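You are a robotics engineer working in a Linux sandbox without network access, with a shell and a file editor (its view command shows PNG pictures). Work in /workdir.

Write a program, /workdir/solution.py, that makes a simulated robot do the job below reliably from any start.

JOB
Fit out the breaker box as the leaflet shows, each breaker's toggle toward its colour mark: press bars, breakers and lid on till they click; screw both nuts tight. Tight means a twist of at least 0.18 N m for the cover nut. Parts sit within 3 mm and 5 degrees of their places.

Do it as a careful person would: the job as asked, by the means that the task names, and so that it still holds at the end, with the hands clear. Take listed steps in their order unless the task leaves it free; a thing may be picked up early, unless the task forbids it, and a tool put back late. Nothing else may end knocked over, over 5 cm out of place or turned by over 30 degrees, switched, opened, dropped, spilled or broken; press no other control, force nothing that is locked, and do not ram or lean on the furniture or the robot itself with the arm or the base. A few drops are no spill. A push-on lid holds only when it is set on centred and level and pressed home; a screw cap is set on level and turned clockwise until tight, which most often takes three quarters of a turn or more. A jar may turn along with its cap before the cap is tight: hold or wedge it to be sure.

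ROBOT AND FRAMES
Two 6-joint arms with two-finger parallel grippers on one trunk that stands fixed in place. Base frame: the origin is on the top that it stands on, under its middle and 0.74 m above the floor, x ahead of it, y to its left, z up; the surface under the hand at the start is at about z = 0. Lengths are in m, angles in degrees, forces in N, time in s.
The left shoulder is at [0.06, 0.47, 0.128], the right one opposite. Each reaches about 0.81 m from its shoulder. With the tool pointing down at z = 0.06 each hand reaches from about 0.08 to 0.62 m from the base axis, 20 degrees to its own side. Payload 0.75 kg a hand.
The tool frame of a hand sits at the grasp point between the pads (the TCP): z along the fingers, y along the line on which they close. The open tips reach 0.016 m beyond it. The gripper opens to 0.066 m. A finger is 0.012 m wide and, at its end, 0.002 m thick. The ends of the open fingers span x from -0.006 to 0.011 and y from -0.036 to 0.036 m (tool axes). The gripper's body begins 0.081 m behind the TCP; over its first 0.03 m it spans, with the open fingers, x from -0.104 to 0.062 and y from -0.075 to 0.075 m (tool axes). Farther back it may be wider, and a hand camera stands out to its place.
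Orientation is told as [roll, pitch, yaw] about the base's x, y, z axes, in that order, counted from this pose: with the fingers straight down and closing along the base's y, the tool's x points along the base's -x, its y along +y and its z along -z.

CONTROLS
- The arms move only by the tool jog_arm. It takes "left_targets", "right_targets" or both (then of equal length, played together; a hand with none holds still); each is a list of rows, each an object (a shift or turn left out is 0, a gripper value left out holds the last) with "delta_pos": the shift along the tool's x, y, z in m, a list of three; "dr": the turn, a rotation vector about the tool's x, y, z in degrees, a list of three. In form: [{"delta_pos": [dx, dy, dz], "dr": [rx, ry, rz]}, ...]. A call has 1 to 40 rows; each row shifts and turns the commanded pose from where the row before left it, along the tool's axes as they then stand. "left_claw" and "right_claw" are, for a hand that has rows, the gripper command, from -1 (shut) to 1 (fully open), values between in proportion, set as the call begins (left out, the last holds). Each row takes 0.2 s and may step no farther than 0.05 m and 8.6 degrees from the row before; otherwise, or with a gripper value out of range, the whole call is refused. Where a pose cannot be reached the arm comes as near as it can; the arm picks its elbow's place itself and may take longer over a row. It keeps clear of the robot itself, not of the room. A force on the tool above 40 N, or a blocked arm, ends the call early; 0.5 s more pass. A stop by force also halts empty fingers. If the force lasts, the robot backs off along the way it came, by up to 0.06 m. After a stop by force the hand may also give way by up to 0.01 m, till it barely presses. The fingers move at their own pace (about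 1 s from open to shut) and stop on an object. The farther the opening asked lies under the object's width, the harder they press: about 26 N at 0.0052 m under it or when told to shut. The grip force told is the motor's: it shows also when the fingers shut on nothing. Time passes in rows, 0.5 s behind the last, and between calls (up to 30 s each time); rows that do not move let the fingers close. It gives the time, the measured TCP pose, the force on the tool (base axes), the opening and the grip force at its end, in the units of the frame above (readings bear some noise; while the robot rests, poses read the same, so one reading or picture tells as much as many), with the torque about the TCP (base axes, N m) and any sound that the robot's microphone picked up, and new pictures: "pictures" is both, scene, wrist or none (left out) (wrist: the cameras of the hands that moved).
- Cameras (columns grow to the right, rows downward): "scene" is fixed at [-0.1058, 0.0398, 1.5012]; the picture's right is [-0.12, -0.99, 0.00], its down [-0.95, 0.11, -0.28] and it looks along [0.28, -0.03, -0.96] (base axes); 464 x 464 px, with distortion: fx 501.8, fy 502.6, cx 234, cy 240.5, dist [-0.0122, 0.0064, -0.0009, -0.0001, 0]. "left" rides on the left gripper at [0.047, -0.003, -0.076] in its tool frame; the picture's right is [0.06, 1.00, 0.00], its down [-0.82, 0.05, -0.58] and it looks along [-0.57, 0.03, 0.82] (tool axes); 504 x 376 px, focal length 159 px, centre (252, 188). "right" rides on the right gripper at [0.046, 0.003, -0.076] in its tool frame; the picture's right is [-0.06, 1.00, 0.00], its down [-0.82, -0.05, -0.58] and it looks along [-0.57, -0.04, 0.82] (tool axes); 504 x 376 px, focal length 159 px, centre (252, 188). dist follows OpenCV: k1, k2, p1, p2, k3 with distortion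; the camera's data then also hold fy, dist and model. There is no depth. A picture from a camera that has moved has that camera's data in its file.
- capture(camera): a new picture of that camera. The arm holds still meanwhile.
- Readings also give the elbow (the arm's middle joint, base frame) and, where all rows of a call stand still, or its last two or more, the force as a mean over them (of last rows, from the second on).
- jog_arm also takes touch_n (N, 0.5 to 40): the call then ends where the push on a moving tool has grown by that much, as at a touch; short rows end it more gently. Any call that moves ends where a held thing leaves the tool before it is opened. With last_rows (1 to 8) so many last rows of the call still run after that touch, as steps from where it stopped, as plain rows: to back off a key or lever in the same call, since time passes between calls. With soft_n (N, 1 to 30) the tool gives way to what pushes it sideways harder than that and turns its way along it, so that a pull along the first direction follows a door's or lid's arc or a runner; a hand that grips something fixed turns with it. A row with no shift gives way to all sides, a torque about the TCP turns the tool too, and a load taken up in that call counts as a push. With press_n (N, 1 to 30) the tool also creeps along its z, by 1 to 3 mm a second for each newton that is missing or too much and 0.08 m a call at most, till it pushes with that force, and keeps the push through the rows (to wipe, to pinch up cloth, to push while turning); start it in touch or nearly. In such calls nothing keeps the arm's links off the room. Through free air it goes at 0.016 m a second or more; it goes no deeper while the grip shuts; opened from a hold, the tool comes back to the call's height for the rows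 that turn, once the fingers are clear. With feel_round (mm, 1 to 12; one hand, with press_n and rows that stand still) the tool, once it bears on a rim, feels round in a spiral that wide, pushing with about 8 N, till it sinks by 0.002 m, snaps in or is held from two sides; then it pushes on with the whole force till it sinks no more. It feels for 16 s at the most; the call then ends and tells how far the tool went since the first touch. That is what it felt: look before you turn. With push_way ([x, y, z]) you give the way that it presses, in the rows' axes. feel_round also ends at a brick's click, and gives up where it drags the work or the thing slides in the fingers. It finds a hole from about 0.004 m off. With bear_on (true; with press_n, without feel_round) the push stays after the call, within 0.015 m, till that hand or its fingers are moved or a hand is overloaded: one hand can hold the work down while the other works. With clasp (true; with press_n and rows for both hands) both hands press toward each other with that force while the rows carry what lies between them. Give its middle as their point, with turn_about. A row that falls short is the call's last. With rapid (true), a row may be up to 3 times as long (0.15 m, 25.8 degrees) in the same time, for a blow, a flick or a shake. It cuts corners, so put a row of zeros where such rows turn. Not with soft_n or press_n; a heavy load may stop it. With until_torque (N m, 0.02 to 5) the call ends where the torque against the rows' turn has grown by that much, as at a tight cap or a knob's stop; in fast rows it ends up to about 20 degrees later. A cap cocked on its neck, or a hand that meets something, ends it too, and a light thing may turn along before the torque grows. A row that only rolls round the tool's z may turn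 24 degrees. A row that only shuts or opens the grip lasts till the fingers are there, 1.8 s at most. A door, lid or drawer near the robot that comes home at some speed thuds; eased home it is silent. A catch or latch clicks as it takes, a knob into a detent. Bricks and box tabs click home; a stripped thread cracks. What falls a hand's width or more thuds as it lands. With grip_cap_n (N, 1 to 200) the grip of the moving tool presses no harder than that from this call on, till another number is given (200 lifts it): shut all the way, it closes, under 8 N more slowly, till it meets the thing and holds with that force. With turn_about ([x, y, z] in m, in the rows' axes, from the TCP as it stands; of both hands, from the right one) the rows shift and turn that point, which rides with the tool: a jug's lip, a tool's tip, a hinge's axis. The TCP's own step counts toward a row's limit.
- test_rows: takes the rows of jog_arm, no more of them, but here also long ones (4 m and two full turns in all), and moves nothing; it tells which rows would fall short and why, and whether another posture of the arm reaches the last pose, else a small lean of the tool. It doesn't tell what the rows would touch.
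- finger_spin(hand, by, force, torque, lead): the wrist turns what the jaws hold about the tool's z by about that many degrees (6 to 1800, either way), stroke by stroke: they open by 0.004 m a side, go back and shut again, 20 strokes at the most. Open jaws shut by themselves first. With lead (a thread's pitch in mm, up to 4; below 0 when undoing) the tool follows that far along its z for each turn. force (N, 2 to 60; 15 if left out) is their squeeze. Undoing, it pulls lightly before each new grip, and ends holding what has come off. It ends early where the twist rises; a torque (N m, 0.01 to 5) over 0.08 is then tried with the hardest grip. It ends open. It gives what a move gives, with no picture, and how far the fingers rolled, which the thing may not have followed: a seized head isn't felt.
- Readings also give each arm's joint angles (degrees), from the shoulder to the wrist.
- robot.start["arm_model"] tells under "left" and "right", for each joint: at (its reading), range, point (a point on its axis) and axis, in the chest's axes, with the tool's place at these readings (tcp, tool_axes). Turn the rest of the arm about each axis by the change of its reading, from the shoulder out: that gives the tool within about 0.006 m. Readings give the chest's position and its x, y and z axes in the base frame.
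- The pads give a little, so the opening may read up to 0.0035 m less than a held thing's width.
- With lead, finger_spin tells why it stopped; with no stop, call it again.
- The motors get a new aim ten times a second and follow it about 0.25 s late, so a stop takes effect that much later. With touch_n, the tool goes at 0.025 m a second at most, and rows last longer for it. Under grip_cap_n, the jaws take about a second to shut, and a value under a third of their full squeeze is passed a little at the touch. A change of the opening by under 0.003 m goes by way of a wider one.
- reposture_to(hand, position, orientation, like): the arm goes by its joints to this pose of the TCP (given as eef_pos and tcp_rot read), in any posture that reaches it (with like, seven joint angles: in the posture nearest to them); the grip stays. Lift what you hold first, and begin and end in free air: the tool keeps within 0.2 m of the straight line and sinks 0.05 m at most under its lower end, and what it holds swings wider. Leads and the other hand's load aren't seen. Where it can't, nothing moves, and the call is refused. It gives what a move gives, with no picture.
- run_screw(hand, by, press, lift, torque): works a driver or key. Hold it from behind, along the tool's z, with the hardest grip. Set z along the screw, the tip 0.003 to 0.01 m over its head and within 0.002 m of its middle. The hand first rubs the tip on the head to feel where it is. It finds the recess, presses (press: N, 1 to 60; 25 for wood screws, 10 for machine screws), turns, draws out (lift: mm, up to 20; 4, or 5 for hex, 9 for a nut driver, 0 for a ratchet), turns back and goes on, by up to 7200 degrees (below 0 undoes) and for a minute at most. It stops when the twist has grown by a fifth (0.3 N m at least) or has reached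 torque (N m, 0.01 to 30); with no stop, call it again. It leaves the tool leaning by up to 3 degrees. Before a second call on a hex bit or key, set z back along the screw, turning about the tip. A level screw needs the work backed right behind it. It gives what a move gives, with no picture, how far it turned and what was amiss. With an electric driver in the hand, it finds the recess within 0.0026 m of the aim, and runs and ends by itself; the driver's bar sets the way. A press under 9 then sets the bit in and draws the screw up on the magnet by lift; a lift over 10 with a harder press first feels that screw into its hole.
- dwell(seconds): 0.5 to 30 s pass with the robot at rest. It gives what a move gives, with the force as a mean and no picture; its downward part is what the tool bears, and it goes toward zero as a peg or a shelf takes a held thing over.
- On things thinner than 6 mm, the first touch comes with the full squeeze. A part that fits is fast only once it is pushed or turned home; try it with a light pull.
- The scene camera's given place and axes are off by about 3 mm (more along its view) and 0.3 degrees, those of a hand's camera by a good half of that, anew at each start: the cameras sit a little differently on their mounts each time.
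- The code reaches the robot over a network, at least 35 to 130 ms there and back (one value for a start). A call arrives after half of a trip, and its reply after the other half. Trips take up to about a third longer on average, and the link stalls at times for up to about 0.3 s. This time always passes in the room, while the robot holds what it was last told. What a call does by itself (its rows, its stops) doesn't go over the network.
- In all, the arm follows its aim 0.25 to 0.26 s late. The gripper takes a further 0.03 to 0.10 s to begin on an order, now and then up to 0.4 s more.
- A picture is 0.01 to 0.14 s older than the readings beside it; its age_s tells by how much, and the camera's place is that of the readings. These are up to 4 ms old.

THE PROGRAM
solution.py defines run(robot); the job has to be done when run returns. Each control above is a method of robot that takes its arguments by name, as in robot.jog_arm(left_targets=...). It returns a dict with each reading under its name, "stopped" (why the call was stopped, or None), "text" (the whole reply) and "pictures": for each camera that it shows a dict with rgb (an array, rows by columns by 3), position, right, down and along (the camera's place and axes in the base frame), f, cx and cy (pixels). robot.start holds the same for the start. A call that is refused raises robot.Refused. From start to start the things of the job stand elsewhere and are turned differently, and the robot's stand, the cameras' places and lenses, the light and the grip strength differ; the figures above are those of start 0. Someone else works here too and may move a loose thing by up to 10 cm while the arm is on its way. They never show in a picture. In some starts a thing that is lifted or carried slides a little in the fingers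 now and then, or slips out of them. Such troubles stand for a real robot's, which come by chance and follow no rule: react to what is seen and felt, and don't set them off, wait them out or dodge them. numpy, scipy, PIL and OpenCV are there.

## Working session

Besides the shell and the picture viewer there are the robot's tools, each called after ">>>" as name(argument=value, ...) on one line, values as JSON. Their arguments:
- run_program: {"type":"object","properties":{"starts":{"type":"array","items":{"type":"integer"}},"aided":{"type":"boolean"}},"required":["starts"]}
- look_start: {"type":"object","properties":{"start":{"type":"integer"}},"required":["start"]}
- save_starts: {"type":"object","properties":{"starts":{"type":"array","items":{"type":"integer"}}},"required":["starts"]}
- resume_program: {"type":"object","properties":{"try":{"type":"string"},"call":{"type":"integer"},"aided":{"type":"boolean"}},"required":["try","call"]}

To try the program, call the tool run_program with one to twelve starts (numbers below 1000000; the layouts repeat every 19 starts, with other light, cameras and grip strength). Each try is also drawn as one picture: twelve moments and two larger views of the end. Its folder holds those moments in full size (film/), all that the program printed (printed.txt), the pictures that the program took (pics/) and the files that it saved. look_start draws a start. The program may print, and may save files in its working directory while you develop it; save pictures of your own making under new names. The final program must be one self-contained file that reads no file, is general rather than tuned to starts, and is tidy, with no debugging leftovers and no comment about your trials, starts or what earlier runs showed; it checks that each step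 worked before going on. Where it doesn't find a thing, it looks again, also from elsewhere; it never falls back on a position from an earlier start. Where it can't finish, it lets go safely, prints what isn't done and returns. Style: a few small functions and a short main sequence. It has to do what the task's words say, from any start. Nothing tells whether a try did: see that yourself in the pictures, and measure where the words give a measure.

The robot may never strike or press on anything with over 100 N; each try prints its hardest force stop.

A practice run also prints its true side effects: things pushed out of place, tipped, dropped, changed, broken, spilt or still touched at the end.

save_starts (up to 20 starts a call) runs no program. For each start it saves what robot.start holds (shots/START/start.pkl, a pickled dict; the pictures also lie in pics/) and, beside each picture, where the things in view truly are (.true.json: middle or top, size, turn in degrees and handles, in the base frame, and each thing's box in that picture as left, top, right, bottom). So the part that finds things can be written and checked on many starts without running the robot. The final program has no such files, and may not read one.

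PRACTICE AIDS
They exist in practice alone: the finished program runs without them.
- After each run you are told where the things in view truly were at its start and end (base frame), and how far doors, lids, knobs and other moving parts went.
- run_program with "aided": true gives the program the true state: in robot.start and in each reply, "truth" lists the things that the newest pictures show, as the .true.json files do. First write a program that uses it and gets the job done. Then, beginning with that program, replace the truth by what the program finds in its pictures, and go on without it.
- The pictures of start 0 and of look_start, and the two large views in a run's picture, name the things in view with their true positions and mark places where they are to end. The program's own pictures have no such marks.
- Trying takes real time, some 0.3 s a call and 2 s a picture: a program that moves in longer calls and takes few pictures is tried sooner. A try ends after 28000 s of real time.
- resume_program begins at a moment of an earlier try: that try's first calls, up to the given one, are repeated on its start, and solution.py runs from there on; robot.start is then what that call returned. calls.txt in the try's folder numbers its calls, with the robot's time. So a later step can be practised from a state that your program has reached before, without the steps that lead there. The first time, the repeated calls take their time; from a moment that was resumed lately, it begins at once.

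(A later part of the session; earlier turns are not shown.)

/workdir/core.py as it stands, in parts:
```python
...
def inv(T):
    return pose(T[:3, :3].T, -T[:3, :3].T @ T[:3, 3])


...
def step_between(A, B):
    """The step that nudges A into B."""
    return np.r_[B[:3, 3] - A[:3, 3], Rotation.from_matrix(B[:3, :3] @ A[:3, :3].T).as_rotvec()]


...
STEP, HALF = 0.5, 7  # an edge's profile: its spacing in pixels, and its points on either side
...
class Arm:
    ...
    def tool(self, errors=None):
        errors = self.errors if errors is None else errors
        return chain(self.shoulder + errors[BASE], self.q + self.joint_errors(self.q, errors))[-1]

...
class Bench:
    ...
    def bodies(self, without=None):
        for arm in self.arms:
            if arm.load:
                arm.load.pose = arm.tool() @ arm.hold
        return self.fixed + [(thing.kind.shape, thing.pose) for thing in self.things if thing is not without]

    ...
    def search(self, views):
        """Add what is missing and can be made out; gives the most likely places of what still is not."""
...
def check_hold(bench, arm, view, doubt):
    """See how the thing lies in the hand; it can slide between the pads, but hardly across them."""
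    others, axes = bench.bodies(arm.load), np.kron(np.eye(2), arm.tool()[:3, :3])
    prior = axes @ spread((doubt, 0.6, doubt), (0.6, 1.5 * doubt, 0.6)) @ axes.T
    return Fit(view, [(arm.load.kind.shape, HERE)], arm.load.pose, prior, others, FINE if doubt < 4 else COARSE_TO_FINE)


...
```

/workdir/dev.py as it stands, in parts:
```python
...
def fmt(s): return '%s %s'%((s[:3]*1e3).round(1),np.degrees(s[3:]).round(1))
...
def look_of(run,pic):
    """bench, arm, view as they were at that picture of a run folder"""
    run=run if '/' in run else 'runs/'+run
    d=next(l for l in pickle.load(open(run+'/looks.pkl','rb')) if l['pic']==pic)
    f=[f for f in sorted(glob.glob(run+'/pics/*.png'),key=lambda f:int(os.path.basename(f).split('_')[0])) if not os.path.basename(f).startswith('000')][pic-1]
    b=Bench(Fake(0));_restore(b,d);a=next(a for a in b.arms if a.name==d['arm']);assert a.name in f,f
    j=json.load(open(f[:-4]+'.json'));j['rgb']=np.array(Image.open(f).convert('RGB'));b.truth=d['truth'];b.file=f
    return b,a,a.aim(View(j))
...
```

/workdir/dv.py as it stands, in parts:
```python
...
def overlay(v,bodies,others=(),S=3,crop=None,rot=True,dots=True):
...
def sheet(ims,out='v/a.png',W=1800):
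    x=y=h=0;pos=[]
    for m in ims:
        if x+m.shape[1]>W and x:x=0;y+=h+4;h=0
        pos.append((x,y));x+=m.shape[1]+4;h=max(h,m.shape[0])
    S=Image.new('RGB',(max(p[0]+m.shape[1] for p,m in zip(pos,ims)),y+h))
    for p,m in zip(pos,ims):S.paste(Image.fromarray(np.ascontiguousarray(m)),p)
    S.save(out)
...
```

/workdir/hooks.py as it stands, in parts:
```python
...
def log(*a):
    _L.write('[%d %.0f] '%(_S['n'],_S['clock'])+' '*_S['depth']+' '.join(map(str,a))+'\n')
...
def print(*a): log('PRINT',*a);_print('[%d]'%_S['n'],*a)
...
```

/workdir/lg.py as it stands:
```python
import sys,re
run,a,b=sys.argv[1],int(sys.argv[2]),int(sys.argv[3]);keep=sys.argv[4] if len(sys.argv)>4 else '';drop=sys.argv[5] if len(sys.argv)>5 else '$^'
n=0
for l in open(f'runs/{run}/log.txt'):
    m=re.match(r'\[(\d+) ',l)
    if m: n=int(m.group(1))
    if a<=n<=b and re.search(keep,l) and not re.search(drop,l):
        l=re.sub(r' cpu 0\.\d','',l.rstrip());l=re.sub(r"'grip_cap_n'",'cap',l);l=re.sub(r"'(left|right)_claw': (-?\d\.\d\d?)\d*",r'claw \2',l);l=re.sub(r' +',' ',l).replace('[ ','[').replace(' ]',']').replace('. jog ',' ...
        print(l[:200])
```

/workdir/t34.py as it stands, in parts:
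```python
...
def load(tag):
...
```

```bash
cd /workdir; echo 36a; python3 lg.py 020_start36 168 181 '' 'ident|STOCK|look pic' | cut -c1-190;  python3 lg.py 020_start36 191 191 'STOCK main|plan'; grep "STOCK main" runs/020_start36/log.txt; echo 36b; python3 lg.py 020_start36 400 407 '' 'ident|STOCK|look pic' | cut -c1-190; python3 lg.py 020_start36 421 424 'STOCK yel|plan|refit'; echo 28; python3 lg.py 020_start28 620 632 '' 'ident|STOCK|look pic' | cut -c1-190; grep "STOCK lid" runs/020_start28/log.txt
```

```text
36a
[168 324] l 5 [244.4 16.2 77.7] F [0 0 -5] Tz 0.03 gap 16.8
[168 324] < insert None
[168 324] ==== STEP 2 main block open 0 cpu 107
[168 324] < plan main block right cost 8.6 lean 75 w 45 final False from [288.3 -384.1 17.9] yaw -10.4 tilt 88.6 to [513.6 -56.5 26.8] yaw -90.0 tilt 90.0 cpu 5.7
[168 324] > pick_up
[169 334] l 19 [289.2 427.6 166.5] F [6 -1 2] Tz 0.01 gap 16.8
[170 338] r 16 {claw 0.84} [280.2 -447.6 85.1] F [-0 0 3] Tz 0.06 gap 60.9
[171 338] refit main block 0.54 (0.54) [0.2 1 -0.9] [1.2 -0.4 -0.1] | true-est [1.1 -8.8 0.9] yaw 11 tilt 90
[172 339] r 1 [279.4 -446.6 84.8] F [-3 2 -0] Tz -0.02 gap 60.9
[173 340] r 3 [278 -446.7 50.4] F [-0 -1 4] Tz 0.04 gap 60.9
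[174 341] r 1 [279.4 -446.6 49.4] F [-5 0 -0] Tz 0.02 gap 60.9
[174 341] < settle True [0 0.2 -1.7] [0.2 0.2 0]
[175 341] refit main block 0.53 (0.53) [0.4 0.3 0.1] [0.2 -0.1 -0] | true-est [0.7 -9.1 1] yaw 11 tilt 90
[176 343] r 4 [278.5 -446.2 32.1] F [1 -1 4] Tz 0.07 gap 60.9
[177 344] r 2 [278.2 -445.9 27.8] F [0 1 4] Tz 0.06 gap 60.9
[178 345] r 3 {claw -1.0} [278.7 -446.3 27.6] F [-1 1 6] Tz -0.01 gap 44.4
[179 348] r 8 [277.1 -444.8 74.9] F [-0 1 -1] Tz -0.02 gap 0.0 STOPPED stopped in row 8 (right hand): the held thing left the tool; the commanded pose is now the measured one
[179 348] !! pick_up the main block is no longer held as it was
[179 348] PRINT Mishap: the main block is no longer held as it was.
[179 348] > get_clear
[180 350] r 3 {claw -0.81} [277 -444.8 75] F [-0 -0 -1] Tz -0.07 gap 6.0
[181 351] r 6 [276.5 -444 133.7] F [2 -1 -5] Tz -0.04 gap 6.0
[181 351] > take_stock [0.28 -0.43 0.07]
 STOCK main block [284.9 -382.9 18.3] yaw -10.7 tilt 89.3 | true-est [-0.1 -8.1 -0.7] yaw 52 tilt 90
[191 363] < plan main block right cost 8.6 lean 75 w 45 final False from [284.9 -382.9 18.3] yaw -10.7 tilt 89.3 to [513.6 -56.5 26.8] yaw -90.0 tilt 90.0 cpu 5.6
      STOCK main block [ 288.3 -384.1   17.9] yaw -10.4 tilt 88.6 | true-est [ 1.3 -7.8 -0.8] yaw 11 tilt 90
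      STOCK main block [ 288.3 -384.1   17.9] yaw -10.4 tilt 88.6 | true-est [ 1.3 -7.8 -0.8] yaw 11 tilt 90
      STOCK main block [ 284.9 -382.9   18.3] yaw -10.7 tilt 89.3 | true-est [-0.1 -8.1 -0.7] yaw 52 tilt 90 cpu 0.6
36b
[400 676] r 4 [297.2 -143.2 78.5] F [1 0 4] Tz 0.06 gap 61.2
[401 677] r 2 [297.3 -143 74] F [1 -0 4] Tz 0.05 gap 61.2
[402 679] r 3 {claw -1.0} [297 -143 73.6] F [-1 -2 6] Tz 0.02 gap 44.1
[403 681] r 8 [296.7 -143.2 119.2] F [0 0 -5] Tz 0.0 gap 45.3
[404 681] < check_hold d1.5 0.10 n269 [-1.3 0.3 -0.2] [0.2 -1.2 0.4] | true-est [-3.5 -22.7 -44.2] yaw -4 tilt 13
[404 681] < pick_up True
[404 681] > insert
[405 682] r 10 [297.9 -142.6 136.8] F [2 0 4] Tz -0.03 gap 0.0 STOPPED stopped in row 3 (right hand): the held thing left the tool; the commanded pose is now the measured one
[405 682] !! insert the yellow breaker is no longer held as it was
[405 682] PRINT Mishap: the yellow breaker is no longer held as it was.
[405 682] > get_clear
[406 683] r 3 {claw -0.81} [297.2 -142.1 134.5] F [1 0 2] Tz -0.03 gap 6.0
[407 685] r 6 [295.8 -142.3 187.2] F [0 1 -4] Tz -0.02 gap 6.0
[407 685] > take_stock [0.3 -0.14 0.14]
 STOCK yellow breaker [302.1 -135.8 9.1] yaw -4.1 tilt 0.2 | true-est [-3.1 -9.2 0.2] yaw -4 tilt 0 cpu 5.9
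[421 708] < plan yellow breaker right cost 1.4 lean 10 w 45 final True from [302.1 -135.8 9.1] yaw -4.1 tilt 0.2 to [316.9 10.6 16.4] yaw 0.0 tilt 0.0
[423 721] refit yellow breaker 0.76 (0.76) [0.2 -0 0] [-0 0.1 -0] | true-est [-3.2 -9.2 0.2] yaw -4 tilt 0
28
[620 943] sight True 0.66 n1712 [0.9 0.7 0.3] [0.1 -0.1 0.1]
[620 943] < look_at_seat 0.54 [-0.5 -0.8 -6.7] [0.1 -0.2 -0.1] | true-est [5 2.8 -5.6] yaw -154 tilt 0
[620 943] ==== STEP 14 lid open 0 cpu 100
[620 943] < plan lid left cost 0.5 lean 10 w 12 final True from [320.8 184.1 9.2] yaw -90.1 tilt 0.1 to [259.2 -27.8 87.9] yaw 179.9 tilt 0.0
[620 943] > pick_up
[621 951] r 34 [292.3 -436.4 166.6] F [6 1 2] Tz 0.01 gap 65.9
[622 955] l 14 {claw -0.27} [327.7 189.5 87.3] F [0 -0 3] Tz 0.01 gap 24.5
[623 955] refit lid 0.37 (0.37) [-0.2 0.2 0.1] [-0 -0.2 -0.1] | true-est [3.4 2.7 0.4] yaw 90 tilt 0
[624 956] l 1 [326.7 187.8 86.6] F [-0 -1 1] Tz 0.0 gap 24.5
[625 957] l 3 [326.6 187.5 57.8] F [1 -1 4] Tz 0.02 gap 24.5
[625 957] < settle True [-0.6 0 -1] [-0.1 0.1 0]
[626 957] refit lid 0.42 (0.42) [-0.4 0.6 0.6] [0 0.1 0.1] | true-est [3.8 2.1 -0.2] yaw 90 tilt 0
[627 959] l 4 [326.3 188.7 40.3] F [0 -2 3] Tz 0.04 gap 24.5
[628 960] l 1 [327.1 187.4 37.5] F [-1 0 4] Tz 0.04 gap 24.6
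[629 961] l 3 {claw -1.0} [327.5 187.2 37.5] F [-4 3 3] Tz 0.0 gap 10.9
[630 964] l 8 [327.5 186.5 83.4] F [-1 1 -4] Tz -0.09 gap 0.0
[630 964] !! pick_up the lid is no longer held as it was
[630 964] PRINT Mishap: the lid is no longer held as it was.
[630 964] > get_clear
[631 965] l 3 {claw -0.81} [328 186.2 85.3] F [0 -0 -4] Tz -0.03 gap 6.0
[632 967] l 6 [326.6 186.9 144.6] F [-0 -0 -4] Tz -0.03 gap 6.0
[632 967] > take_stock [0.32 0.18 0.08]
      STOCK lid [320.8 184.1   9.2] yaw 89.9 tilt 0.1 | true-est [4.2 2.9 0.5] yaw 90 tilt 0
      STOCK lid [320.1 183.7   9.6] yaw -89.6 tilt 0.2 | true-est [4.8 2.2 0.1] yaw 90 tilt 0 cpu 0.7
```

```bash
cd /workdir; python3 lg.py 020_start25 236 345 '' 'ident|STOCK|look pic|sight' | cut -c1-130 | sed 's/Tz [-0-9.]* //'
```

```text
[236 374] r 8 [394.5 -259 117.3] F [-0 -0 -6] gap 44.2
[237 374] < check_hold d1.5 0.49 n280 [0.2 0.1 0.3] [0.1 0.2 0.1] | true-est [-0.4 0.6 0.3] yaw 0 tilt 0
[237 374] < pick_up True
[237 374] > insert
[238 379] r 17 [266.2 55.4 168.7] F [5 11 3] gap 44.2
[238 379] > take_aim
[239 379] < check_hold d0.1 0.46 n267 [0 -0.1 0] [0.1 -0 0] | true-est [0.1 0.1 0.3] yaw 0 tilt 1
[239 379] < check_hold d3.0 0.46 n272 [-0.3 -0.1 0.1] [0.1 -0.3 0] | true-est [0.1 0.1 0.3] yaw 0 tilt 1
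[239 379] < check_hold d8.0 0.46 n272 [-0.3 -0.1 0.1] [0.1 -0.3 0] | true-est [0.1 0.1 0.3] yaw 0 tilt 1
[240 380] r 1 [266.1 56.3 158.5] F [1 2 3] gap 44.2
[240 380] < settle True [-0.1 0.7 -1.9] [-0.1 -0.3 -0.1]
[241 382] r 10 [264.1 55.4 92.8] F [0 2 1] gap 44.2
[241 382] > take_aim
[242 382] < check_hold d0.1 0.37 n268 [0 -0.3 0] [0.2 -0 -0.1] | true-est [0.8 0.2 0.5] yaw 0 tilt 0
[242 382] < check_hold d3.0 0.38 n264 [-0.3 -0.1 0.3] [0.1 -0.3 -0.1] | true-est [0.8 0.2 0.5] yaw 0 tilt 0
[242 382] < check_hold d8.0 0.38 n263 [-0.3 -0.1 0.3] [0.1 -0.2 -0.1] | true-est [0.8 0.2 0.5] yaw 0 tilt 0
[243 384] r 2 [264.4 56.6 85.7] F [-4 -10 -2] gap 44.2
[244 385] r 1 [266.3 59.9 87] F [-1 -1 1] gap 44.2 HEARD pop, pop
[245 386] r 1 [266.1 57.6 84.6] F [6 12 -2] gap 44.2
[246 386] r 1 [265.5 55.1 83.3] F [6 13 -0] gap 44.2
[247 387] r 1 [265.9 56.3 89.1] F [4 7 -2] gap 44.2
[247 387] < settle False [0.4 -1 1.8] [0.2 -0.1 0]
[248 389] r 6 [266.2 57.2 84.6] F [0 -0 2] gap 44.2
[249 391] r 6 [265.2 58.7 81.8] F [-2 -6 0] gap 44.2
[250 392] r 3 [265.6 57.9 79] F [1 3 7] gap 44.2 HEARD snap
[250 392] < sink h 0.0 off [0.3 1 -0.2] [0.3 0 0.1]
[250 392] > let_go
[251 393] r 3 {claw 0.51} [265.7 57.1 77.4] F [0 1 2] gap 50.2
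[252 395] r 5 [266.5 57.3 119.6] F [-1 -1 -4] gap 50.2
[252 395] < insert None
[252 395] > press yellow breaker y0 push 0
[253 396] r 5 {claw 0.0} [270.1 77.4 123.8] F [3 7 2] gap 33.3
[255 398] r 3 {claw -1.0} [270.6 77.4 117.9] F [2 3 3] gap 0.0
[256 399] r 1 [269.1 77.8 114.9] F [1 2 4] gap 0.0
[257 400] r 1 [267.6 77 111.2] F [0 2 3] gap 0.0
[258 400] r 1 [268.9 78.5 110.1] F [-6 -10 -1] gap 0.0
[258 400] < settle False [-0.2 1.1 -1.4] [0.1 0 -0.1]
[259 402] r 4 [269 77.4 97.1] F [2 2 6] gap 0.0
[260 403] r 1 [269.1 77.5 97.2] F [-1 -1 3] gap 0.0 HEARD snap
[261 404] r 4 [269.1 78.2 122.4] F [-0 -1 -5] gap 0.0
[261 404] > press red breaker y18 push 0
[262 406] r 4 {claw 0.0} [268.7 91.4 124.7] F [-3 -8 0] gap 33.0
[264 407] r 3 {claw -1.0} [268.6 94.3 112.4] F [0 1 2] gap 0.0
[265 408] r 1 [268.5 95.5 110.6] F [-4 -9 -2] gap 0.0
[265 408] < settle True [-0.7 0.2 -0.8] [-0.3 0.2 0.1]
[266 409] r 4 [267.9 95.4 97.3] F [2 2 6] gap 0.0 HEARD snap
[267 410] r 1 [267.9 95.4 97.2] F [-2 -4 5] gap 0.0
[268 411] r 4 [268.6 95.5 120.6] F [-1 -1 -4] gap 0.0 HEARD pop
[268 411] > press red breaker y18 push 0
[269 413] r 4 {claw 0.0} [268.8 95.4 125.1] F [-1 -2 0] gap 33.0
[271 414] r 3 {claw -1.0} [268.7 95.5 118.2] F [1 3 3] gap 0.0
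[272 415] r 1 [269 96 110.7] F [0 3 3] gap 0.0
[272 415] < settle True [-0.3 0.4 -0.6] [0.1 -0 -0.1]
[273 417] r 4 [270.5 97.6 97.2] F [0 2 4] gap 0.0
[274 417] r 1 [270.7 98 97.3] F [-1 -3 1] gap 0.0
[275 419] r 4 [272.8 97.5 124] F [0 -0 -4] gap 0.0
[275 419] > press blue breaker y36 push 0
[276 421] r 4 {claw 0.0} [271.7 112.8 124.2] F [-6 -12 -3] gap 33.0
[278 422] r 3 {claw -1.0} [269 115.1 117] F [1 2 4] gap 0.0
[279 423] r 1 [269.1 114.9 112.1] F [1 2 4] gap 0.0
[280 424] r 1 [268.6 114.4 110.8] F [2 4 3] gap 0.0
[280 424] < settle True [-0.8 0.5 -0.5] [-0.3 0.4 0.1]
[281 425] r 4 [268.7 113.1 97.2] F [1 3 4] gap 0.0 HEARD pop
[282 426] r 1 [268.7 113.2 97.2] F [-2 -5 4] gap 0.0 HEARD snap
[283 428] r 4 [269.6 112.2 122.2] F [-0 -1 -4] gap 0.0
[283 428] > press main block y64 push 0
[284 429] r 4 {claw 0.0} [266.7 140 124.6] F [0 -1 2] gap 33.0
[286 430] r 3 {claw -1.0} [267.3 139.9 113.5] F [1 4 2] gap 0.0
[287 431] r 1 [269.3 139.9 113.4] F [1 2 3] gap 0.0
[288 432] r 1 [269.5 139.7 111.2] F [2 4 2] gap 0.0
[289 433] r 1 [268.5 139.9 110.7] F [-2 -4 1] gap 0.0
[289 433] < settle False [-0 0.1 -0.4] [0.1 0 -0]
[290 434] r 4 [268.7 140.6 96.9] F [0 -1 5] gap 0.0
[291 435] r 1 [268.7 140.7 96.9] F [-3 -5 3] gap 0.0
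[292 436] r 4 [267.7 140.4 122.2] F [-0 -1 -4] gap 0.0
[292 436] > press yellow breaker y-18 push 0
[293 438] r 6 {claw 0.0} [269 58.1 113.9] F [2 8 2] gap 33.0
[295 439] r 1 {claw -1.0} [269.1 58.6 114.8] F [5 11 0] gap 0.0
[296 440] r 1 [269.6 59.4 115.8] F [0 -0 2] gap 0.0
[297 441] r 1 [269.4 58.5 111.9] F [1 2 2] gap 0.0
[297 441] < settle True [0.3 -0.6 0.3] [0.1 0.1 -0]
[298 442] r 4 [270.5 59.4 97.3] F [3 2 8] gap 0.0
[299 443] r 1 [270.5 59.4 97.2] F [-2 -5 5] gap 0.0
[300 445] r 4 [270 58.4 120] F [-1 -0 -5] gap 0.0 HEARD pop
[300 445] > press yellow breaker y-18 push 0
[301 446] r 4 {claw 0.0} [270.5 59.5 129.6] F [-0 -2 2] gap 33.0
[303 448] r 4 {claw -1.0} [269.8 59.3 115.3] F [1 3 4] gap 0.0
[304 449] r 1 [269.5 58.8 111] F [1 2 3] gap 0.0
[304 449] < settle True [0.4 -0.4 -0.4] [-0.1 -0 0.1]
[305 450] r 4 [268.4 60.4 97.2] F [1 2 5] gap 0.0
[306 451] r 1 [268.4 60.5 97.2] F [-3 -5 2] gap 0.0 HEARD snap
[307 452] r 4 [268.7 59.9 122] F [1 -1 -5] gap 0.0
[307 452] > press yellow breaker y0 push 10
[308 454] r 4 {claw 0.0} [266.9 75.2 123.4] F [-3 -7 -1] gap 33.0
[310 455] r 3 {claw -1.0} [269 77.9 112.6] F [-2 -2 1] gap 0.0
[310 455] < settle True [-0.3 0.2 1.1] [-0.3 0.1 0.3]
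[311 457] r 5 [269.1 78.1 97.2] F [2 2 6] gap 0.0 HEARD pop
[312 458] r 5 [269.2 77.9 97.2] F [-3 -9 9] gap 0.0 HEARD snap
[313 459] r 1 [269.2 77.9 97.1] F [-2 -4 7] gap 0.0
[314 461] r 4 [269.9 79.5 118.3] F [-1 -1 -4] gap 0.0
[314 461] > press red breaker y18 push 10
[315 462] r 4 {claw 0.0} [267.8 94.8 128.8] F [1 -2 3] gap 33.0
[317 464] r 4 {claw -1.0} [268.8 96.2 115] F [-1 -0 2] gap 0.0
[318 465] r 1 [270.2 94.9 113.1] F [1 3 4] gap 0.0
[319 465] r 1 [270.3 95 108.7] F [-3 -7 0] gap 0.0
[320 466] r 1 [270.3 97.4 109.9] F [0 1 2] gap 0.0
[320 466] < settle False [0.8 1.5 -1.4] [0.1 -0 -0]
[321 468] r 4 [269.1 96.7 97.2] F [2 2 8] gap 0.0 HEARD snap, pop
[322 469] r 1 [269.1 96.8 97.1] F [-3 -7 4] gap 0.0
[323 470] r 4 [269.1 96.7 120.4] F [-2 -0 -5] gap 0.0
[323 470] > press red breaker y18 push 10
[324 472] r 4 {claw 0.0} [270.8 94.2 126.6] F [1 2 2] gap 33.0
[326 473] r 3 {claw -1.0} [270.6 95.5 114.6] F [1 2 4] gap 0.0
[327 474] r 1 [268.4 96.2 111.4] F [0 0 3] gap 0.0
[328 475] r 1 [268.5 96.1 111] F [-2 -4 1] gap 0.0
[329 475] r 1 [269 96.3 111.4] F [-1 -2 1] gap 0.0
[329 475] < settle False [-0.3 0.3 -0] [-0.3 -0 -0.1]
[330 477] r 4 [269.9 97.1 97.2] F [1 3 4] gap 0.0 HEARD pop
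[331 478] r 5 [269.3 94.3 97.1] F [2 4 3] gap 0.0 HEARD pop, snap
[332 479] r 1 [269.4 93.5 97.2] F [-0 -2 0] gap 0.0
[333 481] r 4 [269.5 95.2 125] F [1 -1 -5] gap 0.0
[333 481] > press blue breaker y36 push 10
[334 482] r 4 {claw 0.0} [270.9 114.9 130.7] F [-5 -12 -4] gap 33.0
[336 484] r 4 {claw -1.0} [270 115.4 118.3] F [1 3 3] gap 0.0
[337 485] r 1 [269.3 113.8 111.8] F [2 2 3] gap 0.0
[337 485] < settle True [-0.2 -0.3 0.4] [-0.1 -0 0.1]
[338 486] r 4 [269.9 114.2 97.3] F [1 2 10] gap 0.0 HEARD snap
[339 487] r 1 [269.9 114.1 97.3] F [-3 -8 4] gap 0.0
[340 489] r 4 [271.3 114.7 123.4] F [-0 -1 -4] gap 0.0
[340 489] > press main block y64 push 10
[341 490] r 4 {claw 0.0} [270.9 138.9 128.4] F [2 3 4] gap 33.0
[343 492] r 4 {claw -1.0} [266.4 140.9 113.2] F [1 3 4] gap 0.0
[344 493] r 1 [266 141.4 110.5] F [0 1 4] gap 0.0
[345 494] r 1 [268.8 139.5 107.1] F [6 14 -0] gap 0.0
```

```bash
cd /workdir; cat > t51.py <<'EOF'
# pops by phase
import re,glob,pickle,collections,sys
tot=collections.Counter();calls=collections.Counter()
for d in sorted(glob.glob('runs/0[12]*/moves.pkl')):
    run=d.split('/')[1]
    if run<sys.argv[1]: continue
    M={m['n']:m for m in pickle.load(open(d,'rb'))}
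    stack=[];step=None;o=[]
    for l in open(f'runs/{run}/log.txt'):
        m=re.match(r'\[(\d+) \d+\] ( *)(\S+) (\S+)(.*)',l)
        if not m: continue
        n=int(m.group(1))
        if m.group(3)=='====' and m.group(4)=='STEP': step=int(m.group(5).split()[0])
        if m.group(3)=='>' and m.group(4) in('press','insert','pick_up','let_go','screw_down','take_stock','set_down'): ctx=m.group(4)
        if m.group(3)=='.' and 'HEARD' in l and 'pop' in l and n in M:
            key=(ctx,M[n]['by'],'rail' if 2<=step<=9 else step);tot[key]+=1;o.append('%d:%s/%s/s%d%s'%(n,ctx,M[n]['by'],step,M[n]['arm'][0]))
    print(run,' '.join(o))
for k,v in tot.most_common(): print(k,v)
EOF
python3 t51.py 018; grep -h "< sink" runs/01[89]*/log.txt runs/02*/log.txt | wc -l
```

```text
018_start19 238:let_go/rise/s6r 312:insert/settle/s9r
018_start21 254:insert/settle/s7r 306:insert/sink/s9r 350:let_go/rise/s10l 362:press/rise/s10l 463:let_go/twist/s12l 489:press/rise/s12l 495:press/rise/s12l 501:press/rise/s12l 507:press/rise/s12l 513:press/rise/s12l 530:press/rise/s12l 567:press/press/s12l 585:press/rise/s12l 591:press/rise/s12l 597:press/rise/s12l 603:press/rise/s12l 609:press/rise/s12l 618:press/rise/s12l 641:press/rise/s12l 655:press/rise/s12l 671:press/rise/s12l 687:press/rise/s12l
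019_start24 343:insert/move/s0r 589:insert/settle/s9r 593:insert/sink/s9r
019_start28 317:insert/sink/s9r
019_start31 158:insert/settle/s3r 182:insert/sink/s4r 193:press/rise/s4r 294:let_go/rise/s8r 320:insert/sink/s9r 354:let_go/let_go/s10l 374:press/rise/s10l
019_start36 
020_start20 
020_start25 169:let_go/rise/s3r 244:insert/settle/s6r 268:press/rise/s6r 281:press/press/s6r 300:press/rise/s6r 311:press/press/s6r 321:press/press/s6r 330:press/press/s6r 331:press/press/s6r
020_start28 272:let_go/let_go/s5r 398:insert/settle/s10r
020_start36 316:insert/sink/s5r 438:insert/settle/s9r
('press', 'rise', 12) 16
('insert', 'settle', 'rail') 6
('insert', 'sink', 'rail') 6
('press', 'press', 'rail') 5
('let_go', 'rise', 'rail') 3
('press', 'rise', 'rail') 3
('press', 'rise', 10) 2
('let_go', 'rise', 10) 1
('let_go', 'twist', 12) 1
('press', 'press', 12) 1
('insert', 'move', 0) 1
('let_go', 'let_go', 10) 1
('let_go', 'let_go', 'rail') 1
('insert', 'settle', 10) 1
189
```

```bash
cd /workdir; cat > t52.py <<'EOF'
# settle & sink offsets for rail parts
import re,glob,sys
for d in sorted(glob.glob('runs/0[12]*/moves.pkl')):
    run=d.split('/')[1]
    if run<sys.argv[1]: continue
    step=-1;o=[];last=''
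    for l in open(f'runs/{run}/log.txt'):
        if '==== STEP' in l: step=int(l.split('STEP')[1].split()[0])
        if '< plan' in l: arm=re.search('(left|right)',l).group(1)[0]
        if '< settle' in l: last=re.findall(r'\[([^\]]*)\]',l)[1].split()
        if '< sink' in l and 2<=step<=9:
            v=re.findall(r'\[([^\]]*)\]',l)[1].split();h=l.split(' h ')[1].split()[0]
            o.append('%d%s(%s,%s>%s,%s h%s)'%(step,arm,last[0],last[1],v[0],v[1],h))
    print(run,' '.join(o).replace('.,',',').replace('.>','>').replace('. ',' '))
EOF
python3 t52.py 017
```

```text
018_start19 2r(-0.4,0.4>0.1,1.3 h0.0) 3r(-0.2,-0.1>0.4,1.4 h0.0) 4r(-0.4,0.2>0.3,2 h0.0) 5r(-0,0.3>0.1,1.4 h0.0) 6r(0,-0.3>-0.1,-1 h2.4) 6r(0.4,0.3>-0.5,0.9 h0.0) 7r(-0.2,-0.2>0.2,0.8 h0.0) 8r(0.1,-0.3>0,1.3 h0.0) 9r(-0.3,0.4>0.1,-0.1 h0.0)
018_start21 2r(0.2,-0.2>-0.1,0.5 h0.0) 3r(-0.2,-0.2>-0.2,1 h0.0) 4r(-0.2,-0.1>-0.2,1.4 h0.0) 5r(-0.1,-0.3>0.2,1.1 h0.0) 6r(-0.1,0.3>0.3,1.5 h0.0) 7r(0.3,-1.7>-0.1,-0.5 h0.0) 8r(-0.5,0.1>-0.3,1.1 h0.0) 9r(0.2,0.4>0.2,0.1 h0.0)
019_start24 2l(-0.2,0.4>0.1,0.7 h0.0) 3r(0.2,-0>-0.6,-0.8 h0.0) 4r(-0.3,0.1>-0.2,1.6 h0.0) 5r(-0.1,-1.8>0.2,-1.2 h0.0) 6r(0.2,-0.9>0,0.7 h0.0) 7r(-0.7,0.8>0.3,1.4 h0.0) 8r(-0.1,0.4>-0,1.2 h0.0) 9r(0.1,0.6>-0.3,-0.2 h0.0)
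019_start28 2r(-0.1,0.2>0.1,1.6 h0.0) 3r(-0.4,-0.4>0.1,1.1 h0.0) 4r(-0.2,0.4>0.1,1.7 h0.0) 5r(0.1,-0.2>-0.1,1.1 h0.0) 6r(0.3,0.4>-0,1.4 h0.0) 7r(0.8,-0.2>0.1,0.7 h0.0) 8r(-0.4,0.2>0.2,1.2 h0.0) 9r(-0,-0.4>0,-0 h0.0)
019_start31 2r(-1.5,0>0.9,1.6 h0.0) 3r(-1.2,-0.8>-0.7,0.1 h0.0) 4r(0.2,0.1>0,2.5 h0.0) 5r(0.2,-0.5>0.1,1.5 h0.0) 6r(-0.8,-1.3>-0.3,-0.1 h0.0) 7r(-0.1,0.4>0.1,1.3 h0.0) 8r(-0.3,0.3>0.1,1.5 h0.0) 9r(0.1,-0>-0.3,0.6 h0.0)Traceback (most recent call last):
  File "/workdir/t52.py", line 8, in <module>
    if '==== STEP' in l: step=int(l.split('STEP')[1].split()[0])
                              ~~~^^^^^^^^^^^^^^^^^^^^^^^^^^^^^^^
ValueError: invalid literal for int() with base 10: "S.index(step);_S['tstep']=_S['clock'];log('===="
```

```bash
cd /workdir; python3 lg.py 020_start28 69 152 'sink|sight|check_hold d[01]|refit|settle|plan' | cut -c1-150 | sed 's/Tz [-0-9.]* //'; echo; python3 lg.py 020_start36 69 125 'sink|check_hold d[01]|refit|plan|STOCK earth|set_down|let_go|PRINT' | cut -c1-190
```

```text
[69 119] < plan earth bar right cost 2.3 lean 15 w 12 final True from [410.6 -5.6 9.6] yaw -61.5 tilt 1.6 to [191.2 22.3 13] yaw -0.1 tilt 0.0
[72 158] refit earth bar 0.35 (0.35) [-0 2 1.6] [1.6 -0.1 0.5] | true-est [6.4 2.5 -1.9] yaw -61 tilt 0
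[72 158] refit comb 0.59 (0.59) [1.3 2.1 1.9] [1.1 -1.4 0.5] | true-est [5.4 2.1 1] yaw 0 tilt 0
[74 160] < settle True [0.1 -0.5 -0.8] [-0.2 0 0.2]
[75 160] refit earth bar 0.34 (0.34) [-0.1 0 -0.6] [-0 -0 -0.2] | true-est [6.6 2.5 -1.3] yaw -61 tilt 0
[80 167] < check_hold d1.5 0.31 n223 [-0 -0.4 -0.4] [-0.1 -0.4 -0.1] | true-est [7.4 1.9 -0.5] yaw -61 tilt 0
[82 171] sight True 0.57 n722 [-0.6 0.3 0.4] [0.1 0 -0]
[82 171] < check_hold d0.1 0.33 n218 [-0 0.1 -0] [0 0 -0.1] | true-est [5 3.8 -1.6] yaw 0 tilt 0
[84 173] < settle True [-0.3 -0.5 -2.4] [-0 0.1 -0.2]
[86 174] sight True 0.53 n661 [-0.4 0.1 0.2] [-0 0.1 -0]
[86 174] < check_hold d0.1 0.29 n221 [-0 0.2 -0] [-0 0 -0.1] | true-est [5.3 4.4 -1.1] yaw 0 tilt 1
[91 179] < settle False [-0.4 -0.1 -2.2] [-0.2 0 0.1]
[93 182] < sink h 3.0 off [0.5 -0.8 3] [-0.3 0 0.1]
[96 184] sight True 0.51 n653 [0.2 -0.5 0.3] [-0 0 -0]
[96 184] < check_hold d0.1 0.29 n222 [-0 0.1 -0] [0.1 -0 0] | true-est [5.2 4.4 -0.7] yaw 0 tilt 4
[99 186] < settle True [0.1 0.3 0.9] [0.1 -0.2 -0.2]
[101 190] < sink h 3.7 off [-0.2 -0.8 3.7] [0.1 0 0]
[105 193] < settle True [0.1 -0.1 1] [-0.2 0 0]
[108 197] < sink h 3.1 off [-0.3 -1.2 3.1] [-0.1 0.1 0]
[113 202] < settle True [0.4 0.1 1] [0.2 -0.2 0.2]
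[115 205] < sink h 4.8 off [0.4 1.3 4.8] [0.6 -0.2 0.1]
[118 207] sight True 0.51 n675 [0.8 0 0.3] [0 -0 -0]
[118 207] < check_hold d0.1 0.27 n222 [-0 0.1 -0] [0.1 -0 0.1] | true-est [5 4.7 -0.7] yaw 0 tilt 5
[120 209] < settle True [0.4 -0.2 1.7] [0.3 -0.1 0.1]
[123 214] < sink h 3.4 off [1.2 -1.5 3.4] [-0.3 0.1 -0.2]
[127 217] < settle True [-0 0.2 1] [0.2 -0 0.4]
[130 222] < sink h 3.5 off [1.1 0.6 3.5] [0.3 -0.4 0]
[136 227] < settle True [-0 0 -0.1] [-0.2 0.2 0.1]
[140 233] < sink h 2.8 off [0.5 -1.4 2.8] [-0.1 0.1 -0]
[143 235] sight True 0.52 n660 [-0 0 0.2] [0 0 -0.1]
[143 235] < check_hold d0.1 0.32 n222 [-0 0.2 -0] [0.1 0 0.2] | true-est [5.3 4.9 -0.7] yaw 0 tilt 2
[148 239] < settle False [0.7 -0.8 -1] [0 -0.3 -0.1]
[151 244] < sink h 0.0 off [1.2 -0.2 0.8] [0.2 -0.1 -0.2]

 STOCK earth bar [578.6 -180.4 8.5] yaw -120.8 tilt 89.9 | true-est [0.8 -6.9 -2.6] yaw -34 tilt 90 cpu 68.8
[69 117] < plan earth bar right cost 29.9 lean 105 w 56 final False from [578.6 -180.4 8.5] yaw -120.8 tilt 89.9 to [477 -68.3 14.8] yaw -178.4 tilt 90.0 cpu 9.5
[72 155] refit earth bar 0.49 (0.49) [2.5 0.5 -2.8] [-0.6 -1.8 0.3] | true-est [-1.7 -7.5 -0.2] yaw -34 tilt 90
[77 158] refit earth bar 0.41 (0.41) [0.3 -0.3 -0.5] [-0.1 -0.3 -0.1] | true-est [-2.1 -7.1 0.2] yaw -34 tilt 90
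[82 164] < check_hold d1.5 0.49 n120 [-0.4 0.1 1] [-0.1 0.8 0] | true-est [-1.8 -7.5 0.1] yaw -34 tilt 90
[82 164] > set_down
[86 175] < sink h 0.8 off [1.3 0.2 0.8] [0.3 -0.3 -0.1]
[87 175] > let_go
[89 178] < plan earth bar right cost 41.5 lean 105 w 56 final False from [478.4 -68 13.5] yaw -145.0 tilt 89.7 to [423 -306.4 14.8] yaw 1.6 tilt 90.0 cpu 8.9
[91 194] refit earth bar 0.00 (0.20) [0 0 0] [0 0 0] | true-est [-1.4 -8.8 1.5] yaw 90 tilt 90
[91 194] PRINT Mishap: the earth bar is not where it was.
 STOCK earth bar [478.2 -69.1 15] yaw -100.0 tilt 88.2 | true-est [-1.1 -7.7 -0.3] yaw 90 tilt 90 cpu 1.3
[105 215] < plan earth bar left cost 15.5 lean 35 w 56 final False from [478.2 -69.1 15] yaw -100.0 tilt 88.2 to [496.8 303.5 9] yaw -180.0 tilt 0.0 cpu 9.4
[108 235] refit earth bar 0.50 (0.50) [1.7 1.8 0.1] [-3.4 0.6 -0.2] | true-est [-2.8 -9.5 0.2] yaw 90 tilt 90
[112 238] refit earth bar 0.40 (0.40) [0.1 -0.5 -0.8] [0.6 -0.3 0.1] | true-est [-2.9 -9 0.9] yaw 90 tilt 90
[117 244] < check_hold d1.5 0.48 n273 [-0.6 -0.2 1.1] [-0.1 0.4 -0.1] | true-est [-3 -8.6 0.5] yaw 91 tilt 90
[117 244] > set_down
[121 254] < sink h 0.7 off [1 -1.4 0.7] [-0.3 -0.1 -0.2]
[122 255] > let_go
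[124 258] < plan earth bar left cost 2.0 lean 0 w 12 final True from [497.6 302.1 7.3] yaw -0.3 tilt 0.4 to [248.9 133.3 13] yaw -180.0 tilt 0.0
```

```bash
cd /workdir; cat > t53.py <<'EOF'
# post-lift hold scores by kind
import re,glob,sys,collections
S=collections.defaultdict(list)
for d in sorted(glob.glob('runs/0[12]*/moves.pkl')):
    run=d.split('/')[1]
    if run<sys.argv[1]: continue
    for l in open(f'runs/{run}/log.txt'):
        if '< plan' in l: k=l.split('< plan ')[1].split(' left')[0].split(' right')[0].split()[-1]
        if 'check_hold d1.5' in l:
            v=re.search(r'd1.5 (\S+) n(\d+)',l);S[k].append(v.group(1)[1:])
for k,v in S.items(): print(k,' '.join(sorted(v)))
EOF
python3 t53.py 018; cat dev.py | head -70
```

```text
bar .22 .27 .27 .29 .30 .31 .32 .32 .33 .34 .34 .36 .37 .38 .40 .40 .41 .41 .45 .48 .49 .56
block .37 .43 .48 .50 .54 .59 .59 .59 .60 .64 .70 .78
breaker .10 .26 .35 .38 .41 .41 .41 .41 .41 .42 .43 .43 .44 .44 .45 .45 .45 .46 .46 .46 .46 .47 .47 .47 .47 .48 .48 .48 .48 .48 .49 .49 .50 .51 .52 .53 .55 .55 .58 .63 .64 .65 .66 .66 .67 .68 .68 .68 .68 .68 .69 .70 .70 .71 .72 .72 .72 .73
comb .42 .42 .42 .42 .42 .44 .49
cover .75 .77 .78 .79 .83 .83 .83
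nut .21 .42 .44 .45 .46 .48 .49 .50 .51 .53 .53 .54 .59 .61 .64 .65
lid .43 .44 .44 .50
import pickle,json,time,glob,sys,os
exec(open('/workdir/core.py').read())
from PIL import Image
np.set_printoptions(suppress=True,linewidth=200,precision=2)
NAMES={'earth terminal bar':BARS[0],'neutral terminal bar':BARS[1],'main breaker block':MAIN,'twenty amp breaker':BREAKERS[BLUE],'ten amp breaker':BREAKERS[RED],'sixteen amp breaker':BREAKERS[YELLOW],'busbar comb':COMB,'breaker box cover':COVER,'cover nut':NUT,'window lid':LID}
def fmt(s): return '%s %s'%((s[:3]*1e3).round(1),np.degrees(s[3:]).round(1))
def tpose(t):
    k=NAMES[t['name']];R=turn(z=t['yaw']+90)
    if t['tilt']>60: R=R@k.fallen@(turn(z=180) if k is MAIN else HERE)
    return shift(*t['centre'])@R@shift(z=-t['size'][2]/2)
def asview(d):
    v=View.__new__(View);v.__dict__.update(d);v.rgb=v.rgb.astype(np.float32);v.hidden=v.hidden.astype(np.float32);return v
def pack(v):
    d=dict(v.__dict__);d['rgb']=d['rgb'].astype(np.uint8);d['hidden']=d['hidden'].astype(np.uint8);return d
_s=open('/workdir/dv.py').read();exec(_s[_s.index('def overlay'):_s.index('def relocate')])
class Fake:
    def __init__(s,n): s.start=pickle.load(open(f'/workdir/shots/{n}/start.pkl','rb'))
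def fixed_for(b,box,leaf=0.):
    b.box=box;floor=raised(box,-BOARD_TOP)
    b.fixed=[(BOX,box),(BOARD,box),(HOLDER,box@shift(.195)),(LEAFLET,floor@shift(.263,leaf)),(BRACKETS,box),(WALLS,shift(*floor[:2,3])),(STAND,HERE),*((ARM_BASE,shift(*a.shoulder[:2])) for a in b.arms)]
def truth_of(n):
    T=[t for c in('scene','left','right') for t in json.load(open(f'/workdir/shots/{n}/pics/000_{c}.true.json'))['things']]
    for f in glob.glob(f'/workdir/runs/015_start{n}/survey.pkl'): T+=pickle.load(open(f,'rb'))['truth']
    out=[]
    for t in T:
        if not any(o['name']==t['name'] and np.linalg.norm(np.subtract(o['centre'],t['centre']))<.01 for o in out): out.append(t)
    return out
_h=open('/workdir/hooks.py').read();exec(_h[_h.index('def _restore'):_h.index('class _Proxy')])
def look_of(run,pic):
    """bench, arm, view as they were at that picture of a run folder"""
    run=run if '/' in run else 'runs/'+run
    d=next(l for l in pickle.load(open(run+'/looks.pkl','rb')) if l['pic']==pic)
    f=[f for f in sorted(glob.glob(run+'/pics/*.png'),key=lambda f:int(os.path.basename(f).split('_')[0])) if not os.path.basename(f).startswith('000')][pic-1]
    b=Bench(Fake(0));_restore(b,d);a=next(a for a in b.arms if a.name==d['arm']);assert a.name in f,f
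    j=json.load(open(f[:-4]+'.json'));j['rgb']=np.array(Image.open(f).convert('RGB'));b.truth=d['truth'];b.file=f
    return b,a,a.aim(View(j))
def state_of(run,k):
    b=Bench(Fake(0));_restore(b,pickle.load(open(f'runs/{run}/ck{k}.pkl','rb')));return b
```

```bash
cd /workdir; grep -B1 "check_hold d1.5 0.26" runs/020_start20/log.txt | head -1; grep -B1 "check_hold d1.5 0.10" runs/020_start36/log.txt | head -1; grep "^\[22[0-9] \|^\[2[34][0-9] " runs/020_start20/log.txt | grep "look pic" | cut -c1-100; sed -n '/def overlay/,/def relocate/p' dv.py
```

```text
[221 373]  look pic 66 right [ 293.6 -300.7  116.1] yaw 89.9 tilt 9.6
[404 681]  look pic 108 right [ 302.5 -139.2  118.1] yaw 89.8 tilt 9.7
[221 373]  look pic 66 right [ 293.6 -300.7  116.1] yaw 89.9 tilt 9.6
[226 387]  look pic 67 right [281.4 -34.7 166.6] yaw -90.3 tilt 1.6
[228 389]  look pic 68 right [450.2 -33.7 154.2] yaw -89.0 tilt 11.3
[230 392]  look pic 69 right [ 450.6 -145.5  152.3] yaw -89.4 tilt 0.5
[232 394]  look pic 70 right [ 281.2 -145.1  149.3] yaw -89.9 tilt 0.6
[234 396]  look pic 71 right [ 279.  -254.7  146.7] yaw -90.2 tilt 0.4
[236 399]  look pic 72 right [ 447.1 -257.   147.2] yaw -89.9 tilt 0.4
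[238 402]  look pic 73 right [ 281.1 -364.5  147.3] yaw -89.7 tilt 0.2
[241 411]  look pic 74 left [ 281.6 -113.8  143.2] yaw 88.2 tilt 21.2
[243 414]  look pic 75 left [ 451.3 -117.   145.8] yaw 80.4 tilt 43.7
[245 416]  look pic 76 left [451.3  -6.5 144.8] yaw 88.4 tilt 18.9
[247 419]  look pic 77 left [278.4  -5.2 150.3] yaw 89.9 tilt 0.2
def overlay(v,bodies,others=(),S=3,crop=None,rot=True,dots=True):
    im=cv2.resize(v.rgb,None,fx=S,fy=S,interpolation=cv2.INTER_CUBIC).clip(0,255).astype(np.uint8)
    f=edge_matches(v,list(bodies),list(others),2,1.,2.)
    if f is not None:
        uv=v.project(f[0])[0]
        for (a,b),c in zip((uv+.5)*S,f[2][:,f[2].shape[1]//2]):
            if dots: im[int(b)-1:int(b)+1,int(a)-1:int(a)+1]=(0,255,0) if c>.4 else (255,0,255)
        if crop=='auto': crop=(*np.maximum(uv.min(0)-12,0).astype(int),*(uv.max(0)+12).astype(int))
    if crop and crop!='auto': im=im[crop[1]*S:crop[3]*S,crop[0]*S:crop[2]*S]
    return im[::-1,::-1] if rot else im
def render(v,bodies):
    uv=np.stack(np.meshgrid(np.arange(v.size[0]),np.arange(v.size[1])),-1).astype(float)
    return cast(v,bodies,uv)[0].clip(0,255).astype(np.uint8)
def sheet(ims,out='v/a.png',W=1800):
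    x=y=h=0;pos=[]
    for m in ims:
        if x+m.shape[1]>W and x:x=0;y+=h+4;h=0
        pos.append((x,y));x+=m.shape[1]+4;h=max(h,m.shape[0])
    S=Image.new('RGB',(max(p[0]+m.shape[1] for p,m in zip(pos,ims)),y+h))
    for p,m in zip(pos,ims):S.paste(Image.fromarray(np.ascontiguousarray(m)),p)
    S.save(out)
def relocate(v,T_fit,T_true): v.pose=T_true@inv(T_fit)@v.pose
```

```bash
cd /workdir; cat > t54.py <<'EOF'
from dev import *
ims=[]
for run,pic in (('020_start20',66),('020_start36',108)):
    b,a,v=look_of(run,pic)
    for d in (.05,1.5,3,8,12):
        f=check_hold(b,a,v,d);print(run,d,'%.2f'%f.score,f.count,fmt(step_between(a.hold,inv(a.tool())@f.pose)))
    ims.append(overlay(v,[(a.load.kind.shape,f.pose)],b.bodies(a.load),2,(100,60,400,330)))
for pic in (70,69):
    b,a,v=look_of('020_start20',pic);ims.append(v.rgb[::-1,::-1].astype(np.uint8))
sheet(ims,W=1250)
EOF
python3 t54.py
```

```text
020_start20 0.05 0.13 271 [0.  0.3 0. ] [ 0.4 -0.  -0.5]
020_start20 1.5 0.26 286 [0.3 0.4 0.1] [ 0.2 -1.   0.2]
020_start20 3 0.29 274 [-1.4  0.2  5.9] [ 0.2 -0.6  0.2]
020_start20 8 0.59 254 [-4.3  0.2 16.2] [-0.3  0.2 -0.1]
020_start20 12 0.59 255 [-4.3  0.2 16.2] [-0.3  0.2 -0.1]
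020_start36 0.05 0.08 276 [-0.   0.3 -0. ] [0.3 0.  0.2]
020_start36 1.5 0.10 269 [-1.3  0.3 -0.2] [ 0.2 -1.2  0.4]
020_start36 3 0.10 270 [-1.4  0.3 -0. ] [ 0.3 -1.2  0.4]
020_start36 8 0.46 210 [-12.   -0.6  40.9] [-0.7 10.8  1.4]
020_start36 12 0.47 210 [-12.3  -0.5  41.8] [-0.8 11.   1.4]
```

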